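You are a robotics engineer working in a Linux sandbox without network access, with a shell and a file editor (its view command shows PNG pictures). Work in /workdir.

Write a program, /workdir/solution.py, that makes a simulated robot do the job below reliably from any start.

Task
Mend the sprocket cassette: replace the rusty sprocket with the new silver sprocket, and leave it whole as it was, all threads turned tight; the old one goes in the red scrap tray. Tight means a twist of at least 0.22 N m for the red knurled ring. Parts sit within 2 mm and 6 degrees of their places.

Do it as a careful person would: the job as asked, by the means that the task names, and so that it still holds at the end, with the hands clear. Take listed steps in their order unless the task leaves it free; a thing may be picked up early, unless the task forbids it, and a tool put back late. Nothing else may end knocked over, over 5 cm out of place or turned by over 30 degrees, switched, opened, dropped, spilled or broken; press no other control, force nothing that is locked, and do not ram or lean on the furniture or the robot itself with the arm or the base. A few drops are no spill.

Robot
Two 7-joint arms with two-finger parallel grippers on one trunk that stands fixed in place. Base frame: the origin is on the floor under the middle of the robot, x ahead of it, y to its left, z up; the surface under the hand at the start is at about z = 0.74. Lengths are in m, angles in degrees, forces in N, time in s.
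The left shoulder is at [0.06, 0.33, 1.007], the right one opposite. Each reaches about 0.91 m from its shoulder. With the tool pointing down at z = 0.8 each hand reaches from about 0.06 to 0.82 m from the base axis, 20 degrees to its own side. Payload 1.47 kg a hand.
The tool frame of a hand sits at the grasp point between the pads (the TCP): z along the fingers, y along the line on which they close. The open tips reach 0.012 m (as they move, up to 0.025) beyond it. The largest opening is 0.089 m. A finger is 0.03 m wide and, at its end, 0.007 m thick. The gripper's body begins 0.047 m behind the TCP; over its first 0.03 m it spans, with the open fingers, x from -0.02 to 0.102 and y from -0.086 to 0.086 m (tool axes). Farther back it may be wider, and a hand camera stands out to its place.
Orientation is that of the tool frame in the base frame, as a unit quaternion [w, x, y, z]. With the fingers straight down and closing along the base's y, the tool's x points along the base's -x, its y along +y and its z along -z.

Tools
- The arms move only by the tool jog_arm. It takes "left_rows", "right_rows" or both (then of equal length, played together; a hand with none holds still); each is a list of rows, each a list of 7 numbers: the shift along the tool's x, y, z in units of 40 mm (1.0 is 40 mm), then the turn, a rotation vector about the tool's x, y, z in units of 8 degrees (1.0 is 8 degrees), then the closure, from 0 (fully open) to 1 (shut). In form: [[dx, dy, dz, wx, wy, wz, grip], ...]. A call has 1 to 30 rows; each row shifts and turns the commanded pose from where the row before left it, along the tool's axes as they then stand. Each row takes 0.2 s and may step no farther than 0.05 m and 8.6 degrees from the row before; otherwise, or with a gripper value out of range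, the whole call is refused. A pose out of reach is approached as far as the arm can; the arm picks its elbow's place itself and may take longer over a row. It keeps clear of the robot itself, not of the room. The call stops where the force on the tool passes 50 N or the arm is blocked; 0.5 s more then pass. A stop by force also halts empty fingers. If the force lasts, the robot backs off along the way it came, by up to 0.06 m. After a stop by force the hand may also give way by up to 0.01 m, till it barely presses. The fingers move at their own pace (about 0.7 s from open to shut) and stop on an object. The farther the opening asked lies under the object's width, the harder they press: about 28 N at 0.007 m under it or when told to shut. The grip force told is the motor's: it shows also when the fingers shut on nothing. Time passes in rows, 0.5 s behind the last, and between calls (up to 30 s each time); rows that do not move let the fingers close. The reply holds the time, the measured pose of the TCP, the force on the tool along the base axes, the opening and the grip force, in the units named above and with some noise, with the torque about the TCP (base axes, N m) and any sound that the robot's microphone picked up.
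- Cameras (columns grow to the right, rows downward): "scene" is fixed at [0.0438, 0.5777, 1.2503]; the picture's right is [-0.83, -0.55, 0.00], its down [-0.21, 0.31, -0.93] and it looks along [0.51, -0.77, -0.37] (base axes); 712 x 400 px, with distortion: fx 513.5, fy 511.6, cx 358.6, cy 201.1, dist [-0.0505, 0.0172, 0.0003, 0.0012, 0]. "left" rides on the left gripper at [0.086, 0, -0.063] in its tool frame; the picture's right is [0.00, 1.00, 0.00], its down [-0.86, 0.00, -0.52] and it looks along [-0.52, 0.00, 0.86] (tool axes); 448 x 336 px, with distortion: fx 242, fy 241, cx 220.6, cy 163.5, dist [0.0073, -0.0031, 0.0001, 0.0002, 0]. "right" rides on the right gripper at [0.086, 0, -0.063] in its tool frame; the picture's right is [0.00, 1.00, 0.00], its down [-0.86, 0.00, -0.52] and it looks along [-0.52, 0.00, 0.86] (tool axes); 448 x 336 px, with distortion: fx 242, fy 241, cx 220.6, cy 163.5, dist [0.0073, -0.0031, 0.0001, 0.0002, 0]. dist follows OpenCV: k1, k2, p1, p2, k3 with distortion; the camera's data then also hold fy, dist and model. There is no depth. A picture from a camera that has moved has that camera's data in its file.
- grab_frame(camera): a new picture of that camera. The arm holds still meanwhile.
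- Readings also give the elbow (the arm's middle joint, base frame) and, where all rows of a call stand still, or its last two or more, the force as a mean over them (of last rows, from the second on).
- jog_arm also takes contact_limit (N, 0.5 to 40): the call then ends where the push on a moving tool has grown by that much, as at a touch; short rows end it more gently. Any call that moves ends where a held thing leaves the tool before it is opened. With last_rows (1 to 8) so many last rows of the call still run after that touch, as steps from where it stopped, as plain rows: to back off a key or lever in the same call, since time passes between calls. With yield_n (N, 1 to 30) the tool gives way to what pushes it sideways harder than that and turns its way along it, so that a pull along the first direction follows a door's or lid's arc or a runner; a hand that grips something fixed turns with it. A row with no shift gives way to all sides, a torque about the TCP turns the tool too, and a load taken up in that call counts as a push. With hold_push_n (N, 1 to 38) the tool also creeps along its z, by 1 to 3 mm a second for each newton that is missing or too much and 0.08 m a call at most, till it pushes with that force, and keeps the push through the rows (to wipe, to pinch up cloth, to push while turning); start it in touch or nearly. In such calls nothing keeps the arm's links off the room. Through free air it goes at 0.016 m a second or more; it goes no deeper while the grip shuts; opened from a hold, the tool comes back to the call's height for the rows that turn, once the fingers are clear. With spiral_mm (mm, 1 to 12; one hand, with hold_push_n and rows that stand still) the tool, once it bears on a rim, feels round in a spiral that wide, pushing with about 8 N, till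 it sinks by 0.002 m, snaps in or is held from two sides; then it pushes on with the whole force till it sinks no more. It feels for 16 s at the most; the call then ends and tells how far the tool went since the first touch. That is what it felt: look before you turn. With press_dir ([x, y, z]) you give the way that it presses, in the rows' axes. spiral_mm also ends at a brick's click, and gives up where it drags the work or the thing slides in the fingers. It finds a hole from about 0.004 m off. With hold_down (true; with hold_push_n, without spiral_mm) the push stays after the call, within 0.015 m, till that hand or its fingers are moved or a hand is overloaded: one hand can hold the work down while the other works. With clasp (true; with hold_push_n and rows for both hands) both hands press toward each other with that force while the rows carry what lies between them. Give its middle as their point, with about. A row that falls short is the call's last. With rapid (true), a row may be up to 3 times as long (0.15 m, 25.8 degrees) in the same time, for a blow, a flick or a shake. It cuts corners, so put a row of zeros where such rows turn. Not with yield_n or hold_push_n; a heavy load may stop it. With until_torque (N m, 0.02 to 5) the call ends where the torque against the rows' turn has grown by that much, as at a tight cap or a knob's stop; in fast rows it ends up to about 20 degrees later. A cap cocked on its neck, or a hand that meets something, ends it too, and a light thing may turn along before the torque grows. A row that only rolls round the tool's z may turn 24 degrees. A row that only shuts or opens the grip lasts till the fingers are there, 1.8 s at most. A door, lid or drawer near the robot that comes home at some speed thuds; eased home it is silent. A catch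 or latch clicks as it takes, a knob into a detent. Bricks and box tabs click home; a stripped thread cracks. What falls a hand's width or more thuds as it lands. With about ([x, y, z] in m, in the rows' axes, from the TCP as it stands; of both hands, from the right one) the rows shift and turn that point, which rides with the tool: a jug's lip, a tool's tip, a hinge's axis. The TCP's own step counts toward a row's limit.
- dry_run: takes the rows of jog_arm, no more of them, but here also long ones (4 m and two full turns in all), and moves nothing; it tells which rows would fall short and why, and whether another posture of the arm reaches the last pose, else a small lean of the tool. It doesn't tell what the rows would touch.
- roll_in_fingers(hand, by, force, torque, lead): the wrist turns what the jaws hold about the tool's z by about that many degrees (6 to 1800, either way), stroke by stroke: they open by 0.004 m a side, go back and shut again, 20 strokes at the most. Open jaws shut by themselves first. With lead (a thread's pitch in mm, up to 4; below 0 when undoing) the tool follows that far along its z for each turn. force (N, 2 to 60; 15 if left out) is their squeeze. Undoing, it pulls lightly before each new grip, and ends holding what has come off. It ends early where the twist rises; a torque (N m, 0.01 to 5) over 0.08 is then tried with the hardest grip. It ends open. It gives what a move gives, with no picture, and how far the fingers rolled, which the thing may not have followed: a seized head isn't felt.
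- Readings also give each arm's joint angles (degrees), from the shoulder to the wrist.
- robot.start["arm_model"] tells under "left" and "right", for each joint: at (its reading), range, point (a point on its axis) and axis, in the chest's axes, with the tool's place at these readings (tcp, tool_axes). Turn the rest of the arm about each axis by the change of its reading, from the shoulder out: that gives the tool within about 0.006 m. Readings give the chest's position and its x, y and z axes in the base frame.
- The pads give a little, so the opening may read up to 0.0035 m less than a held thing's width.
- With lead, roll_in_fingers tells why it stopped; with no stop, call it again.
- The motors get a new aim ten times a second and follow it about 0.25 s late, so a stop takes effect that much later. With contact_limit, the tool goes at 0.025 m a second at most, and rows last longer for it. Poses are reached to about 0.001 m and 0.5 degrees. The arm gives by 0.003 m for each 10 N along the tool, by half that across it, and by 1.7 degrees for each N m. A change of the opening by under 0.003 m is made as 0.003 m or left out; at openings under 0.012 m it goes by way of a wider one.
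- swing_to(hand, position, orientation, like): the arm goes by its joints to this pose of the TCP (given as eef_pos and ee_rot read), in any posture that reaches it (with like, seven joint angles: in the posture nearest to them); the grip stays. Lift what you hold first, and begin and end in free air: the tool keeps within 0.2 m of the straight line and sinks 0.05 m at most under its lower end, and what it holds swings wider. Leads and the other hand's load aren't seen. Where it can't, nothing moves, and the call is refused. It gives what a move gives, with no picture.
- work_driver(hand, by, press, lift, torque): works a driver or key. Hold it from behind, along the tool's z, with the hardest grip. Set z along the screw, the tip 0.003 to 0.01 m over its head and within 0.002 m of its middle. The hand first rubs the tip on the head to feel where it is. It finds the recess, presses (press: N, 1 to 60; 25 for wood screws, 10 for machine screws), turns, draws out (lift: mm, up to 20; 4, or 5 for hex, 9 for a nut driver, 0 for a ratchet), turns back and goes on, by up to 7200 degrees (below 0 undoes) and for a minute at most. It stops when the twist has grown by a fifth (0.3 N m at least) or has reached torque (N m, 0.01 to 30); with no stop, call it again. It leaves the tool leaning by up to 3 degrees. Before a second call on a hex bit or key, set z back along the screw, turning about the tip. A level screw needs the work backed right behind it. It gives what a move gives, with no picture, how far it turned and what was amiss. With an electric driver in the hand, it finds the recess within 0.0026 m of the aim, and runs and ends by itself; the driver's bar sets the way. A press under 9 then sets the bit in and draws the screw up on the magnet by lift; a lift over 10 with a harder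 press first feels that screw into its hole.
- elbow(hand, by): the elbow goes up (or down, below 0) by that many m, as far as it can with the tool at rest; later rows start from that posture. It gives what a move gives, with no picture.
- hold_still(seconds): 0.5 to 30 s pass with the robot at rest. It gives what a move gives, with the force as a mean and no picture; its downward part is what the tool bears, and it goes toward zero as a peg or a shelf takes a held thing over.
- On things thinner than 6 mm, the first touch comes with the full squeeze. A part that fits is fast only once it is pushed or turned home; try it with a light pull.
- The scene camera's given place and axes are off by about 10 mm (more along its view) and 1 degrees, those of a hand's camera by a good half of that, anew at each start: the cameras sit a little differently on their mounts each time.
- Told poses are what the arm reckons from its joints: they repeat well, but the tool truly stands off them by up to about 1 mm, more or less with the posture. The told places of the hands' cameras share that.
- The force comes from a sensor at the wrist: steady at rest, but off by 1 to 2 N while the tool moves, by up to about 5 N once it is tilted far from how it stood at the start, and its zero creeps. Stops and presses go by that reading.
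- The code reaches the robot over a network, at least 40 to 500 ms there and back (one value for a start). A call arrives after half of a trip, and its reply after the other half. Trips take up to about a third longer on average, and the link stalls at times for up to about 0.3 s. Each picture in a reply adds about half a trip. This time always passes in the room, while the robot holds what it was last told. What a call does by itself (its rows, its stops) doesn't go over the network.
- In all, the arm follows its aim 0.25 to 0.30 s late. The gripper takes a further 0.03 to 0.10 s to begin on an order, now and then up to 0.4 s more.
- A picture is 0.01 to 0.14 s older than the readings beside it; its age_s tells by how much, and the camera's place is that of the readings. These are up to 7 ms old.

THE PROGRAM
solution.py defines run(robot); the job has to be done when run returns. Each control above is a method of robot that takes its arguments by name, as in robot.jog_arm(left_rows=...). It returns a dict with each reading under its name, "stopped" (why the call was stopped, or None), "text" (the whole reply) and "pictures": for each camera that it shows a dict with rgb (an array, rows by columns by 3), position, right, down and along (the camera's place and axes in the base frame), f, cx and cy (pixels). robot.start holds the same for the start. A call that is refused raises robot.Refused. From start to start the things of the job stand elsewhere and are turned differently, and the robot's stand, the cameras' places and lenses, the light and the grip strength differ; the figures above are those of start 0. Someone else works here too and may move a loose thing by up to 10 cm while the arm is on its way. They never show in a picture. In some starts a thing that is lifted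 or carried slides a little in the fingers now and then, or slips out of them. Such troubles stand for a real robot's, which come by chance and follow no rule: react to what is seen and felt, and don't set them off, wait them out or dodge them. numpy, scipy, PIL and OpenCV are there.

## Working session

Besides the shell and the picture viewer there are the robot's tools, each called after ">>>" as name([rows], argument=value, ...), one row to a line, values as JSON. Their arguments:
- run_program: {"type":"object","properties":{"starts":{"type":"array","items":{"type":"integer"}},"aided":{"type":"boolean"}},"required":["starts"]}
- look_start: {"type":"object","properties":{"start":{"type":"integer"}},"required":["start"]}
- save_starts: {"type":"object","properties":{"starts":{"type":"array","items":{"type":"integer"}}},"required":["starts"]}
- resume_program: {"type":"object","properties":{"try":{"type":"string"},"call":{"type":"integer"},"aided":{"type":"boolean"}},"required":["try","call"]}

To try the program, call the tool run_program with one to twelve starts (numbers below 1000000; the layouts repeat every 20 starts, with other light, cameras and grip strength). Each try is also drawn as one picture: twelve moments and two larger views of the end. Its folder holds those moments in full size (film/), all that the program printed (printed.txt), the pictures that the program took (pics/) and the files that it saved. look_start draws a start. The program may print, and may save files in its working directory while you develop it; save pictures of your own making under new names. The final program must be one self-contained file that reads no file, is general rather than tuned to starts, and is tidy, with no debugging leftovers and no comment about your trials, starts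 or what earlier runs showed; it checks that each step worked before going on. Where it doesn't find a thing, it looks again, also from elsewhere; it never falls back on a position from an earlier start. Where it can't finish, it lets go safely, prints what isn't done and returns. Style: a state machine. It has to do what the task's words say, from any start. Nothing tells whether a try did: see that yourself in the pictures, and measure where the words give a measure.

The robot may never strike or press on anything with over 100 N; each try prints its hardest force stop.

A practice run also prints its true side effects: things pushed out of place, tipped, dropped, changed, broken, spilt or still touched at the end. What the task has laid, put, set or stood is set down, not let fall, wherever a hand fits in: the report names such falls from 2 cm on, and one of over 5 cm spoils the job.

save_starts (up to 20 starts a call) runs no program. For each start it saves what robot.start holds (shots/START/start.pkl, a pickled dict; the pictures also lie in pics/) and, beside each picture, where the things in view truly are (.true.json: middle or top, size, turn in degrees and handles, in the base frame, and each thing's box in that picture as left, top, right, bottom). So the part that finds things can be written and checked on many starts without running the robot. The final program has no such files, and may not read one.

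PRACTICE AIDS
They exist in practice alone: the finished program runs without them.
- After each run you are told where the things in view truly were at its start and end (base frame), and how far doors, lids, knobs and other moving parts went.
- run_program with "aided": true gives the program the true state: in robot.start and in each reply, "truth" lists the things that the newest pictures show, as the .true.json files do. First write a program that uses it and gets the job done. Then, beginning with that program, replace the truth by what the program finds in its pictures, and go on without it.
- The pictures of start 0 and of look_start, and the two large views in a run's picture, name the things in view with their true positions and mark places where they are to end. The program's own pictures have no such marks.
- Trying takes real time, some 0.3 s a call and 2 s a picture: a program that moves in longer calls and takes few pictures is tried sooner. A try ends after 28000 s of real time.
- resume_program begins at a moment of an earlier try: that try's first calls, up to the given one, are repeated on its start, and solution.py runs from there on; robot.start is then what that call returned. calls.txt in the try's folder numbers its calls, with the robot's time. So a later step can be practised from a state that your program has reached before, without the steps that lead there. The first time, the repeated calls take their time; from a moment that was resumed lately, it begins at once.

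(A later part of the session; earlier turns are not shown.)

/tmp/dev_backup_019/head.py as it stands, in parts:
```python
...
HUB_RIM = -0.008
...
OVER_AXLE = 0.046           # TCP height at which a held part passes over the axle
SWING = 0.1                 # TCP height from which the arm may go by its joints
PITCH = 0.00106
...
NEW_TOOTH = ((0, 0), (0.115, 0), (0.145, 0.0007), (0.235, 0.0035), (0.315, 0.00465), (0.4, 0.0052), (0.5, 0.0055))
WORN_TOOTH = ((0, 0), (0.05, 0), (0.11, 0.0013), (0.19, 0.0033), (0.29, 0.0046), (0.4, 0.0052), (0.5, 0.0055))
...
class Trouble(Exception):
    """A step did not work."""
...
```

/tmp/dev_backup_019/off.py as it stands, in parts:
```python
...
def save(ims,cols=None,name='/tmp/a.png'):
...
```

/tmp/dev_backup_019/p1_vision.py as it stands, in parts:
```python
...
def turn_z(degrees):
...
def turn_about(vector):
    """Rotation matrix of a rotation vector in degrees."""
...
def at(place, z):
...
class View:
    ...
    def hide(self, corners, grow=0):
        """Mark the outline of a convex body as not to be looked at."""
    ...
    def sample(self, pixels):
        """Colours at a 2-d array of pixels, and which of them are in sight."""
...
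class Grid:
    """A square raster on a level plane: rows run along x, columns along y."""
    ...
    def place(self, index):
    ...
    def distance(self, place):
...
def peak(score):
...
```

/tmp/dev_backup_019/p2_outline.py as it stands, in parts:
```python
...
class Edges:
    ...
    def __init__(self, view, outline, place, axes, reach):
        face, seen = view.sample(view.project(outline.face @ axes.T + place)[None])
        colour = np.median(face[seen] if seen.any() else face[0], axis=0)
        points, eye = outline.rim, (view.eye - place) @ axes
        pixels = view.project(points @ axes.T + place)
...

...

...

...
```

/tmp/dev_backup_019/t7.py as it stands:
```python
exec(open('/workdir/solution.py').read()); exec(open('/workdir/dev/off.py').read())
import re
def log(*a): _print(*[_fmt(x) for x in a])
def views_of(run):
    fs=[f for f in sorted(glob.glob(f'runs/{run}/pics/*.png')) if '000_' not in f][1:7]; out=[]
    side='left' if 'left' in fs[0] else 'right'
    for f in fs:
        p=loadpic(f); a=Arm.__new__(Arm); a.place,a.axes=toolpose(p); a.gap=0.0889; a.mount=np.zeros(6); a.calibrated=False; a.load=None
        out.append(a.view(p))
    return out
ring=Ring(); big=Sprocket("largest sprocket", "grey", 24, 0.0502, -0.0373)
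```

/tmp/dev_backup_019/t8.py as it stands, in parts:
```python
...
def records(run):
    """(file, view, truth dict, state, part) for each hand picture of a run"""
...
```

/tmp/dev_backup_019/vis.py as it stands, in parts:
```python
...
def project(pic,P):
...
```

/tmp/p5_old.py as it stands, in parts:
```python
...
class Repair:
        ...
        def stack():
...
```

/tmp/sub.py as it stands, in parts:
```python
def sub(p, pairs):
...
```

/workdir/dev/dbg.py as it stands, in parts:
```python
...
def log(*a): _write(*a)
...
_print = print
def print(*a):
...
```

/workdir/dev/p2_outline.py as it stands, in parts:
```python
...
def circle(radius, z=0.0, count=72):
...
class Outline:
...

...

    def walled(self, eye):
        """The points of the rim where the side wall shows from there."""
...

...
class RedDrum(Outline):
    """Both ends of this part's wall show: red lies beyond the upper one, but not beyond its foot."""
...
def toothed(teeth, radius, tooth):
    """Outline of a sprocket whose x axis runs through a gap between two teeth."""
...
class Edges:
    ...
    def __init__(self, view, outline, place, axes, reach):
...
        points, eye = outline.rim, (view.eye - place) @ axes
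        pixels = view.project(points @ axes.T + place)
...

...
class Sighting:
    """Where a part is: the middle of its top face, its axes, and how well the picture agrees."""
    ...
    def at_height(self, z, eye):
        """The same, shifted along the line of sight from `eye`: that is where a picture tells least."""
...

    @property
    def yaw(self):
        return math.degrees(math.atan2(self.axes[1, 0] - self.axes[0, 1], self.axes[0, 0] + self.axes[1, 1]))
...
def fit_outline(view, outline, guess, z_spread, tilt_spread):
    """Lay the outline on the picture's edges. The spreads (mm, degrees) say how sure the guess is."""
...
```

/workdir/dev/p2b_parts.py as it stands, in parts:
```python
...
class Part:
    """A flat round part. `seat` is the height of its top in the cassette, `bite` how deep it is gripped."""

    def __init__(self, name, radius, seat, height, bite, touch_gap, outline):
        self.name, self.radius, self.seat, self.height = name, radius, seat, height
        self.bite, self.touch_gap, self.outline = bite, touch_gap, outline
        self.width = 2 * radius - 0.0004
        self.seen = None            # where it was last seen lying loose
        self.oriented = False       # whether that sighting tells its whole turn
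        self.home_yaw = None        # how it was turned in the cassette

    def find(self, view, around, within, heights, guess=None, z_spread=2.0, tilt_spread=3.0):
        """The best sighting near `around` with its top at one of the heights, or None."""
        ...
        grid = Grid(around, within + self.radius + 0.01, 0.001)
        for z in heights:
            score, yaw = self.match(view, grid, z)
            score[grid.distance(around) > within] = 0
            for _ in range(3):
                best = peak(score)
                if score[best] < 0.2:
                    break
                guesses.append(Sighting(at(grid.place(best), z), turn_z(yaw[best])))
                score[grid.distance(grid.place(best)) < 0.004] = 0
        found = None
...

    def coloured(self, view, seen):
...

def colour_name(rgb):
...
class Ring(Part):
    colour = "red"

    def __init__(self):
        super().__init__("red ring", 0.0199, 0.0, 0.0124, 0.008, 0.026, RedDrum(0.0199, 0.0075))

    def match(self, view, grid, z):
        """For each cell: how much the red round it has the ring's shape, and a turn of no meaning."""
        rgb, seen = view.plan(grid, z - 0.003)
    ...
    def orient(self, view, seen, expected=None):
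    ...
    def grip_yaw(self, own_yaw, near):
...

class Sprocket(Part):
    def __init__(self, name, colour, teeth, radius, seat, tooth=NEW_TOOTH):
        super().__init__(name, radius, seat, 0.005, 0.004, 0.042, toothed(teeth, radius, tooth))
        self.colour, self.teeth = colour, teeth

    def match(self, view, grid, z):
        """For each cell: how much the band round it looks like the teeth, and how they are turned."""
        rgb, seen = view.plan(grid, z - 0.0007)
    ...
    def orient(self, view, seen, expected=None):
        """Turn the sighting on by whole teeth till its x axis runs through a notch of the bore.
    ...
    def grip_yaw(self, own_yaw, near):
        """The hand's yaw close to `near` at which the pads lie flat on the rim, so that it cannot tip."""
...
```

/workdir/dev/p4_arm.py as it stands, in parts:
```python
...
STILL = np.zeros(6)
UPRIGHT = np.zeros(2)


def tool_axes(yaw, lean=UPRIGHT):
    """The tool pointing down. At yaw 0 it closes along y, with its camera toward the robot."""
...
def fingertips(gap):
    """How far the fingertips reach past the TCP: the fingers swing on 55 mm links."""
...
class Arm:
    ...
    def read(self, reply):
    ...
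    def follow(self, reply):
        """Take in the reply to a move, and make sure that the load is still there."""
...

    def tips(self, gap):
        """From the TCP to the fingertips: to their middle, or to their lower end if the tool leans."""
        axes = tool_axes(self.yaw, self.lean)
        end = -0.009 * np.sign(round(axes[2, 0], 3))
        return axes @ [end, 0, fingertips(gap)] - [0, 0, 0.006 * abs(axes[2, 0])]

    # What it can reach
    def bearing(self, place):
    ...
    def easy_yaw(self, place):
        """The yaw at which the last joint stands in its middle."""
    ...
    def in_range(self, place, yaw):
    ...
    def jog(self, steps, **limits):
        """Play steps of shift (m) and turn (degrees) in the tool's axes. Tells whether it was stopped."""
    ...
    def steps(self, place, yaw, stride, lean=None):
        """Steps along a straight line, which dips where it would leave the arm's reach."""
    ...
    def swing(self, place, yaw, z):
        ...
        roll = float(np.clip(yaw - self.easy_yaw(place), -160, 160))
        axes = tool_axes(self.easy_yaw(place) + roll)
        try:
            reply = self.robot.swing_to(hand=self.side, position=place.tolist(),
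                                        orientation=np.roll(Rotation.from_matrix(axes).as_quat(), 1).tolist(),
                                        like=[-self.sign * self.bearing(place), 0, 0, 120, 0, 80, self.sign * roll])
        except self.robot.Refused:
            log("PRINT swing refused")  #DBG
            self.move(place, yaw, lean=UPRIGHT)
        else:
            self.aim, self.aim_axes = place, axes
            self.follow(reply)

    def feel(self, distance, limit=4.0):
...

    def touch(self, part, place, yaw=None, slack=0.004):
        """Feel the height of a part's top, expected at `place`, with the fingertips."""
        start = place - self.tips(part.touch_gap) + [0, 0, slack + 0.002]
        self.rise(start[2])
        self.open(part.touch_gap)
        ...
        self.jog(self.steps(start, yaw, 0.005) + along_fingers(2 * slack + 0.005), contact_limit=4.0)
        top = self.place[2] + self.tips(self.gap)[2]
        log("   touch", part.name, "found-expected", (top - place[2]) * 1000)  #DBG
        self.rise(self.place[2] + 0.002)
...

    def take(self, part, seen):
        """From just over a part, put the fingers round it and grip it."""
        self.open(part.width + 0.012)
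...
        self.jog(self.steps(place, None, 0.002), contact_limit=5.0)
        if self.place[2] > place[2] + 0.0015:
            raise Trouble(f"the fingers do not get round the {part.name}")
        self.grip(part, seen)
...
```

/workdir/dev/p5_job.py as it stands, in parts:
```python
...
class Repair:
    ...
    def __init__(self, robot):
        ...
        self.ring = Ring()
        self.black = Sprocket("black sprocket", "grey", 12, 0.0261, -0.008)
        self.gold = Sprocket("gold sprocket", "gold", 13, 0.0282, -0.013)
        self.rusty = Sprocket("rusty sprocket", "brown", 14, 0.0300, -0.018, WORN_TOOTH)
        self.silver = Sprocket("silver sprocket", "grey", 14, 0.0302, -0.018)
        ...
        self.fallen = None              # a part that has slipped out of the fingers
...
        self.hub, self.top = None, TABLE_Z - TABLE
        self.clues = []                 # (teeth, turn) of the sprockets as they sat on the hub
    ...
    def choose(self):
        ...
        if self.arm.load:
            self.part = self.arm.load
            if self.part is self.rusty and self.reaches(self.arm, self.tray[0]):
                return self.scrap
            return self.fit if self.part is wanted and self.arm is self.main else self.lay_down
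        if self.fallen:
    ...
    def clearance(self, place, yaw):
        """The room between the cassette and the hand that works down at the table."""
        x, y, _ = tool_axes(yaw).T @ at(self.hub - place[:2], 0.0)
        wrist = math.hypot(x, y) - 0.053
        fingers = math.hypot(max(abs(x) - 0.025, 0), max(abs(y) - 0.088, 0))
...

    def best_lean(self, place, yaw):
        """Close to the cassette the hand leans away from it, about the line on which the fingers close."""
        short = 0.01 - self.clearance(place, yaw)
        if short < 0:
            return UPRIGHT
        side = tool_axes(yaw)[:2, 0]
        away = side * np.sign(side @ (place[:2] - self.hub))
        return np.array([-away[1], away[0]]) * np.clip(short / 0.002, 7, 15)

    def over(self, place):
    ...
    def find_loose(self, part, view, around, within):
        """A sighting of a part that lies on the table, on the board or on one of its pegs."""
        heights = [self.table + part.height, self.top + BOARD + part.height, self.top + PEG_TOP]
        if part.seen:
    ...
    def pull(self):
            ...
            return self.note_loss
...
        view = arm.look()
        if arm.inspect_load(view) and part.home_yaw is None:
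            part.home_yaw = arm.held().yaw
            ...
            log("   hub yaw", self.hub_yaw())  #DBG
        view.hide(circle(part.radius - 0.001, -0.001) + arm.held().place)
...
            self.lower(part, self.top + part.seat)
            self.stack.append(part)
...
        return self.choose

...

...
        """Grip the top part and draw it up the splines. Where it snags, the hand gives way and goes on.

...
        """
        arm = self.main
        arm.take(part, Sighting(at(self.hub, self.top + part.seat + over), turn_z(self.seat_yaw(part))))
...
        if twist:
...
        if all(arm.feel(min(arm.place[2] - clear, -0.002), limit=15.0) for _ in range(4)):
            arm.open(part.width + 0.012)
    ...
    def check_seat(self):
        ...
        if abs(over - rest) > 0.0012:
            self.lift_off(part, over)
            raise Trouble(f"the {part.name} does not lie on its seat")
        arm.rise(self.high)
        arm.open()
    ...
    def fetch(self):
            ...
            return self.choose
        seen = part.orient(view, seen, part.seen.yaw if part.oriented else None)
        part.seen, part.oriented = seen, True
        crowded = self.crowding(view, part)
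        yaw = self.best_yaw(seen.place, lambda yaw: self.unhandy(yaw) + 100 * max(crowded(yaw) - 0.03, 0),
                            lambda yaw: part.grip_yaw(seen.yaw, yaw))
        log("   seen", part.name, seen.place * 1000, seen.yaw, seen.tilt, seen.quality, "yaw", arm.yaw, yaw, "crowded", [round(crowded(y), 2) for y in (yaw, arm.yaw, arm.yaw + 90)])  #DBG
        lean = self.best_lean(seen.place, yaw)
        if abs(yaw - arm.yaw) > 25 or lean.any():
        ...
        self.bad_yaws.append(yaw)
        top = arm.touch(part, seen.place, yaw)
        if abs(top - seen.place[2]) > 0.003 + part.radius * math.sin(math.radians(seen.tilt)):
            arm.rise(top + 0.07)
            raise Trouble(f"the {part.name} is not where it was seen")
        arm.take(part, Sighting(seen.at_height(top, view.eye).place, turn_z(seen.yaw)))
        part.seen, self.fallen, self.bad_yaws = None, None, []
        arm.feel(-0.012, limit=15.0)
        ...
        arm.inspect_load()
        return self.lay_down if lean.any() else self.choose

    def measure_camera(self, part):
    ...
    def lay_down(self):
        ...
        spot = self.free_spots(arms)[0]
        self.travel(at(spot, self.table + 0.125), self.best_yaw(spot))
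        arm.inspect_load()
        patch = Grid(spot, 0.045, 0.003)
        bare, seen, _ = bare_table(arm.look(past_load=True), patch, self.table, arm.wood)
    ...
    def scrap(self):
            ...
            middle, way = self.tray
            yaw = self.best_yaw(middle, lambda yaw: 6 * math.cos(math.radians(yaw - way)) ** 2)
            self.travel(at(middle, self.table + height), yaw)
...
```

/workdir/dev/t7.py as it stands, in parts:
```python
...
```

```bash
cd /workdir; cat > /tmp/e.py <<'E'
exec(open('/tmp/sub.py').read())
sub('p4_arm.py',[
('''    def take(self, part, seen, bite):
        """From just over a part, put the fingers round it, that deep, and grip it."""''','''    def take(self, part, seen):
        """From just over a part, put the fingers round it and grip it."""'''),
("[0, 0, bite]","[0, 0, part.bite]"),
])
sub('p2b_parts.py',[
('''        face, _ = view.sample(view.project(self.outline.face @ seen.axes.T + seen.place)[None])
        return colour_name(np.median(face[0], axis=0)) == self.colour''','''        return colour_name(self.outline.colour(view, seen.place, seen.axes)) == self.colour'''),
])
sub('p2_outline.py',[
('''    def walled(self, eye):''','''    def colour(self, view, place, axes):
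        """The colour that the picture shows where the face would lie."""
        face, seen = view.sample(view.project(self.face @ axes.T + place)[None])
        return np.median(face[seen] if seen.any() else face[0], axis=0)

    def walled(self, eye):'''),
('''        face, seen = view.sample(view.project(outline.face @ axes.T + place)[None])
        colour = np.median(face[seen] if seen.any() else face[0], axis=0)
''','''        colour = outline.colour(view, place, axes)
'''),
])
sub('p5_job.py',[
("turn_z(seen.yaw)), part.bite)","turn_z(seen.yaw)))"),
('''        self.lift_off(part, over)
        view = arm.look()
''','''        self.lift_off(part, over, twist=self.clinging is part)
        view = arm.look()
'''),
('''        if self.stack and self.attempt(self.pull) < 3:
            under = self.stack[-1]
            view.hide(circle(part.radius - 0.001, -0.001) + arm.held().place)
            if under.find(view, self.hub, 0.004, [self.top + under.seat]) is None:
                if self.lower(part, self.top + part.seat):
                    self.stack.append(part)
                raise Trouble(f"the {under.name} did not stay on the hub when the {part.name} was lifted")
        return self.choose

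    def lift_off(self, part, over):
        """Grip the top part and draw it up the splines. Where it snags, the hand gives way and goes on."""
        arm = self.main
        seen = Sighting(at(self.hub, self.top + part.seat + over), turn_z(self.seat_yaw(part)))
        arm.take(part, seen, min(part.bite, part.height - 0.0016))
        clear = arm.place[2] + max(HUB_RIM - part.seat - over, 0.0) + 0.008
''','''        view.hide(circle(part.radius - 0.001, -0.001) + arm.held().place)
        if self.stack and not self.seen_seated(self.stack[-1], view):
            self.clinging = part
            self.lower(part, self.top + part.seat)
            self.stack.append(part)
            raise Trouble(f"the {self.stack[-2].name} clings to the {part.name}")
        return self.choose

    def seen_seated(self, part, view):
        seat = Sighting(at(self.hub, self.top + part.seat), np.eye(3))
        return part.coloured(view, seat) or part.find(view, self.hub, 0.004, [seat.place[2]]) is not None

    def lift_off(self, part, over, twist=False):
        """Grip the top part and draw it up the splines. Where it snags, the hand gives way and goes on.

        A twist, where it is just free and the splines still hold the next sprocket, parts two that cling.
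        """
        arm = self.main
        arm.take(part, Sighting(at(self.hub, self.top + part.seat + over), turn_z(self.seat_yaw(part))))
        sunk = max(HUB_RIM - part.seat - over, 0.0)
        clear = arm.place[2] + sunk + 0.008
        if twist:
            arm.feel(-sunk - part.height - 0.0003, limit=15.0)
            for angle in (6, -12, 6):
                arm.twist(angle, stride=3)
'''),
("        self.hub, self.top = None,","        self.clinging = None            # a sprocket that has brought the next one up with it\n        self.hub, self.top = None,"),
])
E
python3 /tmp/e.py; python3 dev/build.py; cat > /tmp/q2.py <<'E'
exec(open('/workdir/dev/t8.py').read())
black = Sprocket("black sprocket", "grey", 12, 0.0261, -0.008)
gold = Sprocket("gold sprocket", "gold", 13, 0.0282, -0.013)
rusty = Sprocket("rusty sprocket", "brown", 14, 0.0300, -0.018, WORN_TOOTH)
for d in sorted(glob.glob('runs/018*')+glob.glob('runs/021*')):
    run=d[5:]; out=[]
    for f,a,v,t,s in records(run):
        if s in('pull black sprocket','pull gold sprocket'):
            part,below=(black,gold) if 'black' in s else (gold,rusty)
            held=a.place-[0,0,0.018]; hub=at(held,0.8946+below.seat)
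            v.hide(circle(part.radius - 0.001, -0.001) + held)
            out.append(f"{part.name[0]}{int(below.coloured(v,Sighting(hub,np.eye(3))))}{int(below.find(v,hub,0.004,[hub[2]]) is not None)}")
    _print(run,*out,end='; ')
E
python3 /tmp/q2.py
cat > /tmp/q4.py <<'E'
exec(open('/workdir/dev/t8.py').read())
import time
silver = Sprocket("silver sprocket", "grey", 14, 0.0302, -0.018)
R=records('021_start101'); k=[i for i,r in enumerate(R) if r[4]=='note_loss silver sprocket'][0]
true=np.array([0.62,0.194,0.7545])
for f,a,v,t,s in R[k:k+12]:
    out=[]
    for z in (0.745,0.757):
        grid=Grid((0.68,0.08),0.49,0.001); t0=time.time()
        score,yaw=silver.match(v,grid,z); near=grid.distance(true)<0.012
        sc=np.where(near,score,0); b=peak(sc); rank=0; s2=score.copy()
        while s2.max()>sc[b]+1e-6 and rank<30: s2[grid.distance(grid.place(peak(s2)))<0.02]=0; rank+=1
        seen=fit_outline(v,silver.outline,Sighting(at(grid.place(b),z),turn_z(yaw[b])),6.0,15.0)
        out.append(f"z{z} sc {sc[b]:.2f} rank {rank} q {seen.quality:.2f} tilt {seen.tilt:.0f} n {seen.axes[:2,2].round(2)} err {((seen.place-true)*1000).round(0)}")
    _print(f[-12:-4],*out,sep=' | ')
E
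echo; python3 /tmp/q4.py
```

```text
1598 lines
018_start21 b00; 018_start28 b11 g11; 018_start31 b11 g11; 018_start32 b11 g11; 018_start33 b11 g11; 018_start34 b11 g11; 018_start35 b11 g11; 018_start37 b11 g11; 018_start38 b11 g11; 018_start39 b11 g11; 021_start100 b11 g00 g00 g00 g00; 021_start101 b11 g11; 021_start103 b11 g11; 021_start105 b11 g11; 021_start107 b11 g11; 021_start109 b11 g11; 021_start113 b11 g11; 021_start115 b11 g11; 021_start116 b11 g00 g11; 021_start117 b11 g00 g11; 021_start118 b11 g11; 021_start119 b11 g11; 
294_left | z0.745 sc 0.57 rank 0 q 0.97 tilt 26 n [ 0.07 -0.43] err [-0. -1.  1.] | z0.757 sc 0.61 rank 0 q 0.97 tilt 26 n [ 0.07 -0.43] err [-0. -1.  1.]
297_left | z0.745 sc 0.45 rank 0 q 1.00 tilt 24 n [ 0.06 -0.41] err [ 0. -1.  3.] | z0.757 sc 0.51 rank 0 q 0.99 tilt 24 n [ 0.06 -0.41] err [ 0. -1.  3.]
299_left | z0.745 sc 0.33 rank 1 q 0.90 tilt 27 n [ 0.06 -0.45] err [ 1. -1. -2.] | z0.757 sc 0.33 rank 1 q 0.88 tilt 27 n [ 0.06 -0.45] err [ 0. -1.  0.]
301_left | z0.745 sc 0.29 rank 2 q 0.43 tilt 26 n [ 0.05 -0.44] err [ 2. -5. -4.] | z0.757 sc 0.29 rank 3 q 0.41 tilt 31 n [ 0.04 -0.51] err [ 0. -6. -2.]
303_left | z0.745 sc 0.31 rank 2 q 0.63 tilt 40 n [-0.01 -0.64] err [-0. -6. -6.] | z0.757 sc 0.31 rank 2 q 0.65 tilt 39 n [-0.02 -0.64] err [-3. -5. -0.]
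305_left | z0.745 sc 0.28 rank 4 q 0.34 tilt 4 n [-0.05  0.06] err [  8.   3. -12.] | z0.757 sc 0.29 rank 3 q 0.31 tilt 6 n [-0.03  0.1 ] err [ 4. -3. -5.]
309_left | z0.745 sc 0.17 rank 18 q 0.38 tilt 17 n [ 0.18 -0.23] err [ 7. -3. -9.] | z0.757 sc 0.17 rank 18 q 0.49 tilt 12 n [-0.05  0.2 ] err [ -5. -10.   5.]
311_left | z0.745 sc 0.18 rank 20 q 0.35 tilt 10 n [-0.06 -0.16] err [ 2. -6. -9.] | z0.757 sc 0.21 rank 12 q 0.42 tilt 14 n [-0.09  0.23] err [  1. -13.  -3.]
313_left | z0.745 sc 0.19 rank 7 q 0.43 tilt 9 n [ 0.14 -0.09] err [  9.  -6. -10.] | z0.757 sc 0.18 rank 10 q 0.46 tilt 9 n [-0.15  0.05] err [-8. -7.  2.]
315_left | z0.745 sc 0.55 rank 0 q 0.99 tilt 23 n [ 0.04 -0.39] err [ 0. -1.  3.] | z0.757 sc 0.63 rank 0 q 0.98 tilt 23 n [ 0.05 -0.38] err [ 0. -1.  3.]
320_left | z0.745 sc 0.23 rank 6 q 0.21 tilt 8 n [0.08 0.12] err [  1. -11.  -8.] | z0.757 sc 0.28 rank 0 q 0.19 tilt 3 n [-0.02 -0.05] err [ 0. -8.  1.]
325_left | z0.745 sc 0.45 rank 0 q 1.00 tilt 25 n [ 0.07 -0.42] err [ 0. -1.  2.] | z0.757 sc 0.50 rank 0 q 0.99 tilt 25 n [ 0.08 -0.41] err [ 0. -1.  3.]
```

```bash
cd /workdir; python3 - <<'E'
import cv2,numpy as np,glob
a=cv2.imread('runs/021_start101/pics/303_left.png'); 
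fs=sorted(glob.glob('runs/021_start109/pics/*_left.png'))
exec(open('/workdir/dev/t8.py').read())
R=records('021_start109'); k=[i for i,r in enumerate(R) if r[4]=='fetch red ring' and r[1].place[2]<0.84]
S=records('021_start101'); j=[i for i,r in enumerate(S) if r[4]=='fetch silver sprocket' and r[1].place[2]<0.80]
z=lambda v,y,x,h:cv2.resize(v.rgb[y:y+h,x:x+h],(560,560),interpolation=cv2.INTER_CUBIC)
save([z(S[j[0]][2],150,140,170),z(R[k[3]][2],170,160,110),z(R[k[1]][2],170,160,110)])
E
```

```text
Traceback (most recent call last):
  File "<stdin>", line 8, in <module>
IndexError: list index out of range
```

View /tmp/a.png

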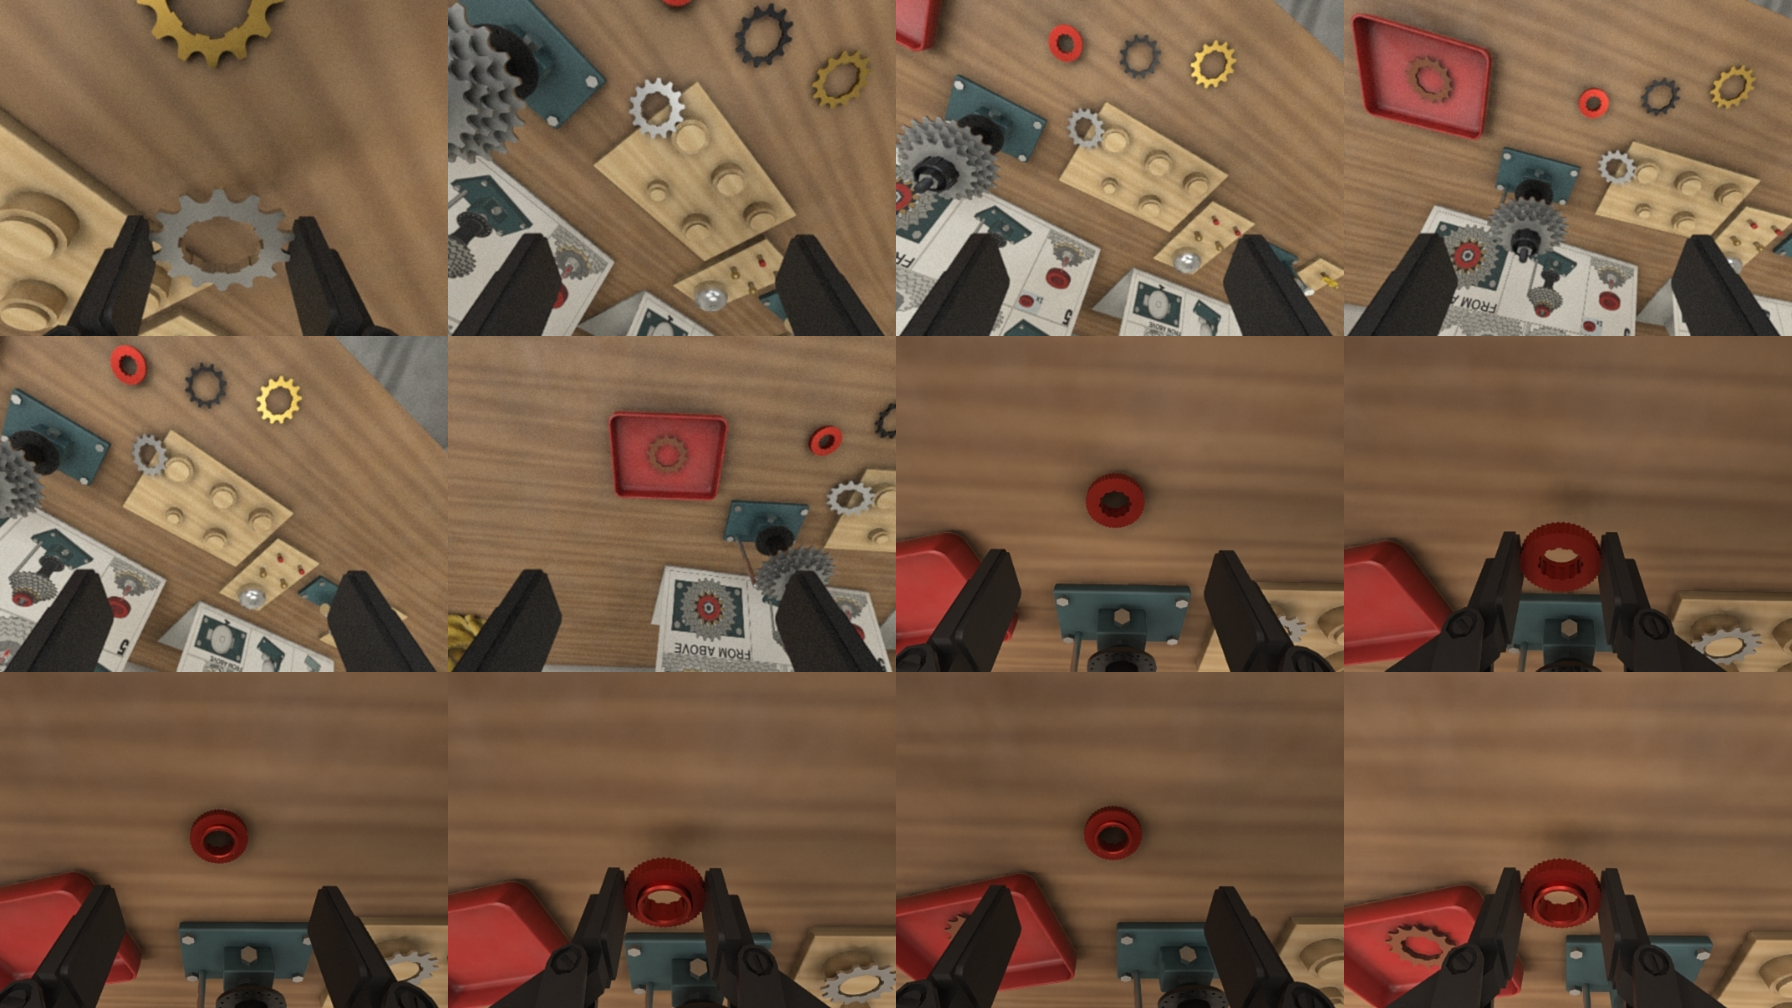

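```bash
cd /workdir; cat > /tmp/e.py <<'E'
exec(open('/tmp/sub.py').read())
sub('head.py',[
("SWING = 0.1 ","HAND_OVER = (0.34, 0.0, 1.03)   # in the base frame: where the hands meet\nSWING = 0.1 "),
])
sub('p2_outline.py',[
('''    @property
    def yaw(self):''','''    def levelled(self):
        """The same without a tilt so slight that it is only the picture's doubt."""
        return self if self.tilt > 6 else Sighting(self.place, turn_z(self.yaw), self.quality)

    @property
    def yaw(self):'''),
])
sub('p2b_parts.py',[
('''    """A flat round part. `seat` is the height of its top in the cassette, `bite` how deep it is gripped."""

    def __init__(self, name, radius, seat, height, bite, touch_gap, outline):
        self.name, self.radius, self.seat, self.height = name, radius, seat, height
        self.bite, self.touch_gap, self.outline = bite, touch_gap, outline
''','''    """A round plate with a collar under it. `seat` is the height of its top in the cassette."""

    def __init__(self, name, radius, seat, outline):
        self.name, self.radius, self.seat, self.outline = name, radius, seat, outline
'''),
("        self.home_yaw = None ","        self.flipped = False        # whether it is held upside down\n        self.home_yaw = None "),
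('''            for _ in range(3):
                best = peak(score)''','''            for _ in range(3 if within < 0.05 else 5):
                best = peak(score)'''),
("< 0.004] = 0","< (0.004 if within < 0.05 else 0.015)] = 0"),
('''    colour = "red"

    def __init__(self):
        super().__init__("red ring", 0.0199, 0.0, 0.0124, 0.008, 0.026, RedDrum(0.0199, 0.0075))
''','''    colour = "red"
    height, plate = 0.0124, 0.008
    bite, touch_gap = 0.008, 0.026      # how deep it is gripped; the opening at which its top is felt

    def __init__(self):
        super().__init__("red ring", 0.0199, 0.0, RedDrum(0.0199, 0.0075))
'''),
('''class Sprocket(Part):
    def __init__(self, name, colour, teeth, radius, seat, tooth=NEW_TOOTH):
        super().__init__(name, radius, seat, 0.005, 0.004, 0.042, toothed(teeth, radius, tooth))
''','''class Sprocket(Part):
    height, plate = 0.005, 0.002
    bite, touch_gap = 0.004, 0.042

    def __init__(self, name, colour, teeth, radius, seat, tooth=NEW_TOOTH):
        super().__init__(name, radius, seat, toothed(teeth, radius, tooth))
'''),
])
sub('p4_arm.py',[
("UPRIGHT = np.zeros(2)\n","UPRIGHT = np.zeros(2)\nUP = np.array([0.0, 0.0, 1.0])\n"),
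('''    def tips(self, gap):
        """From the TCP to the fingertips: to their middle, or to their lower end if the tool leans."""
        axes = tool_axes(self.yaw, self.lean)
        end = -0.009 * np.sign(round(axes[2, 0], 3))
        return axes @ [end, 0, fingertips(gap)] - [0, 0, 0.006 * abs(axes[2, 0])]
''','''    def tips(self, gap, normal):
        """From the TCP to the fingertips: to their middle or, on a slanting face, to the end that meets it first."""
        axes = tool_axes(self.yaw, self.lean)
        slant = axes[:, 0] @ normal
        end = -0.009 * np.sign(slant) if abs(slant) > 0.07 else 0.0
        return axes @ [end, 0, fingertips(gap)] - 0.006 * abs(slant) * normal
'''),
('''        axes = tool_axes(self.easy_yaw(place) + roll)
        try:
            reply = self.robot.swing_to(hand=self.side, position=place.tolist(),
                                        orientation=np.roll(Rotation.from_matrix(axes).as_quat(), 1).tolist(),
                                        like=[-self.sign * self.bearing(place), 0, 0, 120, 0, 80, self.sign * roll])
        except self.robot.Refused:
            log("PRINT swing refused")  #DBG
            self.move(place, yaw, lean=UPRIGHT)
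        else:
            self.aim, self.aim_axes = place, axes
            self.follow(reply)
''','''        posture = [-self.sign * self.bearing(place), 0, 0, 120, 0, 80, self.sign * roll]
        try:
            self.swing_to(place, tool_axes(self.easy_yaw(place) + roll), like=posture)
        except self.robot.Refused:
            log("PRINT swing refused")  #DBG
            self.move(place, yaw, lean=UPRIGHT)

    def swing_to(self, place, axes, **posture):
        turn = np.roll(Rotation.from_matrix(axes).as_quat(), 1)
        reply = self.robot.swing_to(hand=self.side, position=place.tolist(), orientation=turn.tolist(), **posture)
        self.aim, self.aim_axes = place, axes
        self.follow(reply)
'''),
('''    def touch(self, part, place, yaw=None, slack=0.004):
        """Feel the height of a part's top, expected at `place`, with the fingertips."""
        start = place - self.tips(part.touch_gap) + [0, 0, slack + 0.002]
''','''    def touch(self, part, place, yaw=None, slack=0.004, normal=UP):
        """Feel the height of a part's top, expected at `place`, with the fingertips."""
        start = place - self.tips(part.touch_gap, normal) + (slack + 0.002) * normal
'''),
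('''        top = self.place[2] + self.tips(self.gap)[2]
''','''        top = place[2] + (self.place + self.tips(self.gap, normal) - place) @ normal
'''),
('''        place = seen.place - self.tips(part.width) - [0, 0, part.bite]
        self.jog(self.steps(place, None, 0.002), contact_limit=5.0)
        if self.place[2] > place[2] + 0.0015:
''','''        normal = seen.axes[:, 2]
        place = seen.place - self.tips(part.width, normal) - part.bite * normal
        self.jog(self.steps(place, None, 0.002), contact_limit=5.0)
        if (self.place - place) @ normal > 0.0015:
'''),
])
sub('p5_job.py',[
('''            self.part = self.arm.load
            if self.part is self.rusty and''','''            self.part = self.arm.load
            if self.part.flipped:
                return self.turn_over
            if self.part is self.rusty and'''),
('''        x, y, _ = tool_axes(yaw).T @ at(self.hub - place[:2], 0.0)
''','''        if place[2] > self.top + self.largest.seat:
            return math.inf
        x, y, _ = tool_axes(yaw).T @ at(self.hub - place[:2], 0.0)
'''),
('''    def best_lean(self, place, yaw):
        """Close to the cassette the hand leans away from it, about the line on which the fingers close."""
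        short = 0.01 - self.clearance(place, yaw)
        if short < 0:
            return UPRIGHT
        side = tool_axes(yaw)[:2, 0]
        away = side * np.sign(side @ (place[:2] - self.hub))
        return np.array([-away[1], away[0]]) * np.clip(short / 0.002, 7, 15)
''','''    def best_lean(self, seen, yaw):
        """The hand leans as the part does. Close to the cassette it tips away, about the line on which it closes."""
        tips = (0, 7, -7, 11, -11, 15, -15)
        wrists = [turn_about(tip * tool_axes(yaw)[:, 1]) @ seen.axes[:, 2] for tip in tips]
        wrist = max(wrists, key=lambda up: min(self.clearance(seen.place + 0.11 * at(up, 0.0), yaw), 0.01))
        lean = np.degrees(np.arcsin([-wrist[1], wrist[0]]))
        return lean if np.linalg.norm(lean) > 5 else UPRIGHT
'''),
('''        """A sighting of a part that lies on the table, on the board or on one of its pegs."""
''','''        """A sighting of a part that lies on the table, on the board, on one of its pegs or aslant."""
'''),
('''        for z in heights:
            seen = part.find(view, around, within, [z])
            if seen and seen.quality > 0.5 and any(self.reaches(arm, seen.place) for arm in self.arms):
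                return seen
        return None
''','''        tries = [([z], None, 2.0, 3.0, 0.0) for z in heights]
        tries.append(([part.seen.place[2] if part.seen else self.table + 0.014], part.seen, 6.0, 15.0, 0.15))
        found, best = None, 0.5
        for *how, doubt in tries:
            seen = part.find(view, around, within, *how)
            if seen and seen.quality - doubt > best and any(self.reaches(arm, seen.place) for arm in self.arms):
                found, best = seen, seen.quality - doubt
            if best > 0.7:
                break
        return found
'''),
('''        seen = part.orient(view, seen, part.seen.yaw if part.oriented else None)
        part.seen, part.oriented = seen, True
        crowded = self.crowding(view, part)
        yaw = self.best_yaw(seen.place, lambda yaw: self.unhandy(yaw) + 100 * max(crowded(yaw) - 0.03, 0),
                            lambda yaw: part.grip_yaw(seen.yaw, yaw))
''','''        part.seen = part.orient(view, seen, part.seen.yaw if part.oriented else None).levelled()
        part.oriented = True
        return self.pick_up(part, view)

    def pick_up(self, part, view):
        """Feel the height of the part that this view shows, grip it and lift it."""
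        arm, seen, normal = self.arm, part.seen, part.seen.axes[:, 2]
        crowded = self.crowding(view, part)

        def dislike(yaw):
            return self.unhandy(yaw) + 100 * max(crowded(yaw) - 0.03, 0) + 30 * abs(tool_axes(yaw)[:, 1] @ normal)

        yaw = self.best_yaw(seen.place + 0.05 * at(normal, 0.0), dislike, lambda yaw: part.grip_yaw(seen.yaw, yaw))
'''),
("lean = self.best_lean(seen.place, yaw)","lean = self.best_lean(seen, yaw)"),
('''        top = arm.touch(part, seen.place, yaw)
        if abs(top - seen.place[2]) > 0.003 + part.radius * math.sin(math.radians(seen.tilt)):
            arm.rise(top + 0.07)
            raise Trouble(f"the {part.name} is not where it was seen")
        arm.take(part, Sighting(seen.at_height(top, view.eye).place, turn_z(seen.yaw)))
''','''        top = arm.touch(part, seen.place, yaw, normal=normal)
        if not -0.003 < top - seen.place[2] < 0.0045:
            arm.rise(top + 0.07)
            raise Trouble(f"the {part.name} is not where it was seen")
        flipped = part is not self.rusty and not seen.tilt and part.lies_flipped(seen.place[2], top, self.table)
        if not flipped:
            seen = seen.at_height(top, view.eye)
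        arm.take(part, seen, max(0.0, self.table + 0.0008 + part.bite - seen.place[2]))
        part.flipped = flipped
'''),
('''        return self.lay_down if lean.any() else self.choose
''','''        return self.lay_down if (lean.any() or seen.tilt) and not flipped else self.choose

    def turn_over(self):
        """Hand a part that is upside down to the other arm, which grips it from its other side."""
        giver, taker, part = self.arm, self.other(self.arm), self.part
        giver.rise(self.top + SWING)
        giver.swing_to(np.array(HAND_OVER), tool_axes(-90 * giver.sign, (-90 * giver.sign, 0)))
        held = giver.held()
        top = Sighting(held.place - part.plate * held.axes[:, 2], held.axes @ turn_about([180, 0, 0]))
        axes = giver.axes @ turn_about([180, 0, 0]) @ turn_z(100 * giver.sign)
        taker.open(part.width + 0.012)
        taker.swing_to(top.place - 0.09 * axes[:, 2], axes)
        taker.move(top.place - (fingertips(part.width) + 0.004) * axes[:, 2], stride=0.02)
        try:
            taker.take(part, top)
            giver.open(part.width + 0.012)
            self.arm, part.flipped = taker, False
        finally:
            empty = self.other(self.arm)
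            empty.move(empty.aim - 0.08 * empty.axes[:, 2], stride=0.02)
            self.stow(empty)
        taker.swing(taker.place, taker.in_range(taker.place, 0.0), self.top + SWING)
        return self.choose
'''),
("self.travel(at(spot, self.table + 0.125), self.best_yaw(spot))\n        arm.inspect_load()\n","self.travel(at(spot, self.table + 0.125), self.best_yaw(at(spot, self.table)))\n        if arm.calibrated:\n            arm.inspect_load()\n"),
("yaw = self.best_yaw(middle, lambda","yaw = self.best_yaw(at(middle, self.table), lambda"),
('''            self.lift_off(part, over)
            raise Trouble(f"the {part.name} does not lie on its seat")
''','''            print(f"the {part.name} does not lie on its seat")
            self.lift_off(part, over)
            return self.lay_down
'''),
])
sub('p4_arm.py',[
('''    def take(self, part, seen):
        """From just over a part, put the fingers round it and grip it."""''','''    def take(self, part, seen, less=0.0):
        """From just over a part, put the fingers round it, that much less deep than usual, and grip it."""'''),
("- part.bite * normal","- (part.bite - less) * normal"),
])
sub('p2b_parts.py',[
('''    def coloured(self, view, seen):''','''    def lies_flipped(self, seen_z, felt_z, floor):
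        """Upside down, the plate rests on the floor instead of on the collar."""
        return min(seen_z, felt_z) - floor < (self.plate + self.height) / 2

    def coloured(self, view, seen):'''),
])
E
python3 /tmp/e.py; python3 dev/build.py; grep -h ' seen \(gold\|black\|silver\|red\)' runs/021_*/log.txt runs/018_*/log.txt | awk '{gsub(/[][]/,""); n=($3=="red")?"r":"s"; if ($7<760) print n, $7}' | sort -k1,1 -k2,2n | awk '{printf "%s%s ", $1,$2}'; echo; grep -h '  hub \[' runs/021_*/log.txt | awk '{printf "%s ", $6}'; for r in 101 109; do grep 'STATE fetch' runs/021_start$r/log.txt | head -5; done
```

```text
1660 lines
r747.65 r747.73 r751.46 r751.49 r751.54 r751.55 r751.55 r751.56 r751.60 r751.84 r751.84 r751.85 r751.86 r751.93 r751.93 r752.07 r752.09 r752.15 r752.21 r752.33 r752.40 r752.55 r752.61 s744.08 s744.13 s744.22 s744.27 s744.40 s744.49 s744.56 s744.62 s744.62 s744.64 s744.67 s744.68 s744.70 s744.70 s744.72 s744.73 s744.73 s744.74 s744.74 s744.75 s744.77 s744.78 s744.81 s744.82 s744.83 s744.84 s744.85 s744.86 s744.88 s744.88 s744.89 s744.92 s744.92 s744.94 s744.94 s744.98 s745.03 s745.03 s745.04 s745.11 s745.12 s745.12 s745.20 s745.24 s745.27 s745.32 s745.33 s745.46 s745.57 s745.63 s745.65 s745.66 s745.68 s745.72 s745.96 s746.32 
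894.95 895.25 895.03 894.73 895.13 894.83 894.04 894.94 894.73 894.95 895.13 894.73  259.7 STATE fetch gold sprocket #159
 338.9 STATE fetch silver sprocket #210
 378.7 STATE fetch silver sprocket #236
 404.8 STATE fetch silver sprocket #256
 503.8 STATE fetch silver sprocket #300
 181.1 STATE fetch red ring #92
 219.0 STATE fetch red ring #115
 369.4 STATE fetch silver sprocket #199
 426.2 STATE fetch gold sprocket #230
 473.5 STATE fetch black sprocket #258
```

```bash
cd /workdir; ls; ls runs | tail -30; wc -l dev/*.py; cat dev/build.py
```

```text
dev
log.txt
pics
runs
shots
solution.py
start0
018_start21
018_start28
018_start31
018_start32
018_start33
018_start34
018_start35
018_start37
018_start38
018_start39
019_start21
020_start21
021_start100
021_start101
021_start103
021_start105
021_start107
021_start109
021_start113
021_start115
021_start116
021_start117
021_start118
021_start119
022_start100
023_start100
024_start100
025_start100
026_start100
027_start100
    86 dev/base.py
    10 dev/build.py
    28 dev/c1.py
    79 dev/dbg.py
    22 dev/e1.py
    19 dev/e2.py
    24 dev/e3.py
    16 dev/e4.py
    17 dev/e5.py
    11 dev/e6.py
    16 dev/e7.py
    17 dev/e8.py
    50 dev/head.py
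    16 dev/mont.py
    24 dev/off.py
   125 dev/p1_vision.py
   162 dev/p2_outline.py
   171 dev/p2b_parts.py
    40 dev/p3_find.py
   272 dev/p4_arm.py
   756 dev/p5_job.py
    23 dev/t1.py
    32 dev/t2.py
    22 dev/t3.py
    28 dev/t4.py
    32 dev/t5.py
    20 dev/t6.py
    11 dev/t7.py
    30 dev/t8.py
    20 dev/vis.py
    11 dev/x1.py
    21 dev/x2.py
  2211 total
import sys,re,zlib,base64
parts=['head','p1_vision','p2_outline','p2b_parts','p3_find','p4_arm','p5_job']
src=''.join(open(f'/workdir/dev/{p}.py').read().rstrip('\n')+'\n\n' for p in parts).rstrip()+'\n'
src=re.sub(r'\n{4,}','\n\n\n',src)
if 'final' in sys.argv: src=''.join(l for l in src.splitlines(True) if '#DBG' not in l)
else: src+=open('/workdir/dev/dbg.py').read()
for a in sys.argv[1:]:
    if a.startswith('resume='): src+='\nRESUME = %r\n'%base64.b64encode(zlib.compress(open(a[7:],'rb').read()))
    elif a.endswith('.py'): src+='\n'+open(a).read()
compile(src,'solution.py','exec'); open('/workdir/solution.py','w').write(src); print(len(src.splitlines()),'lines')
```

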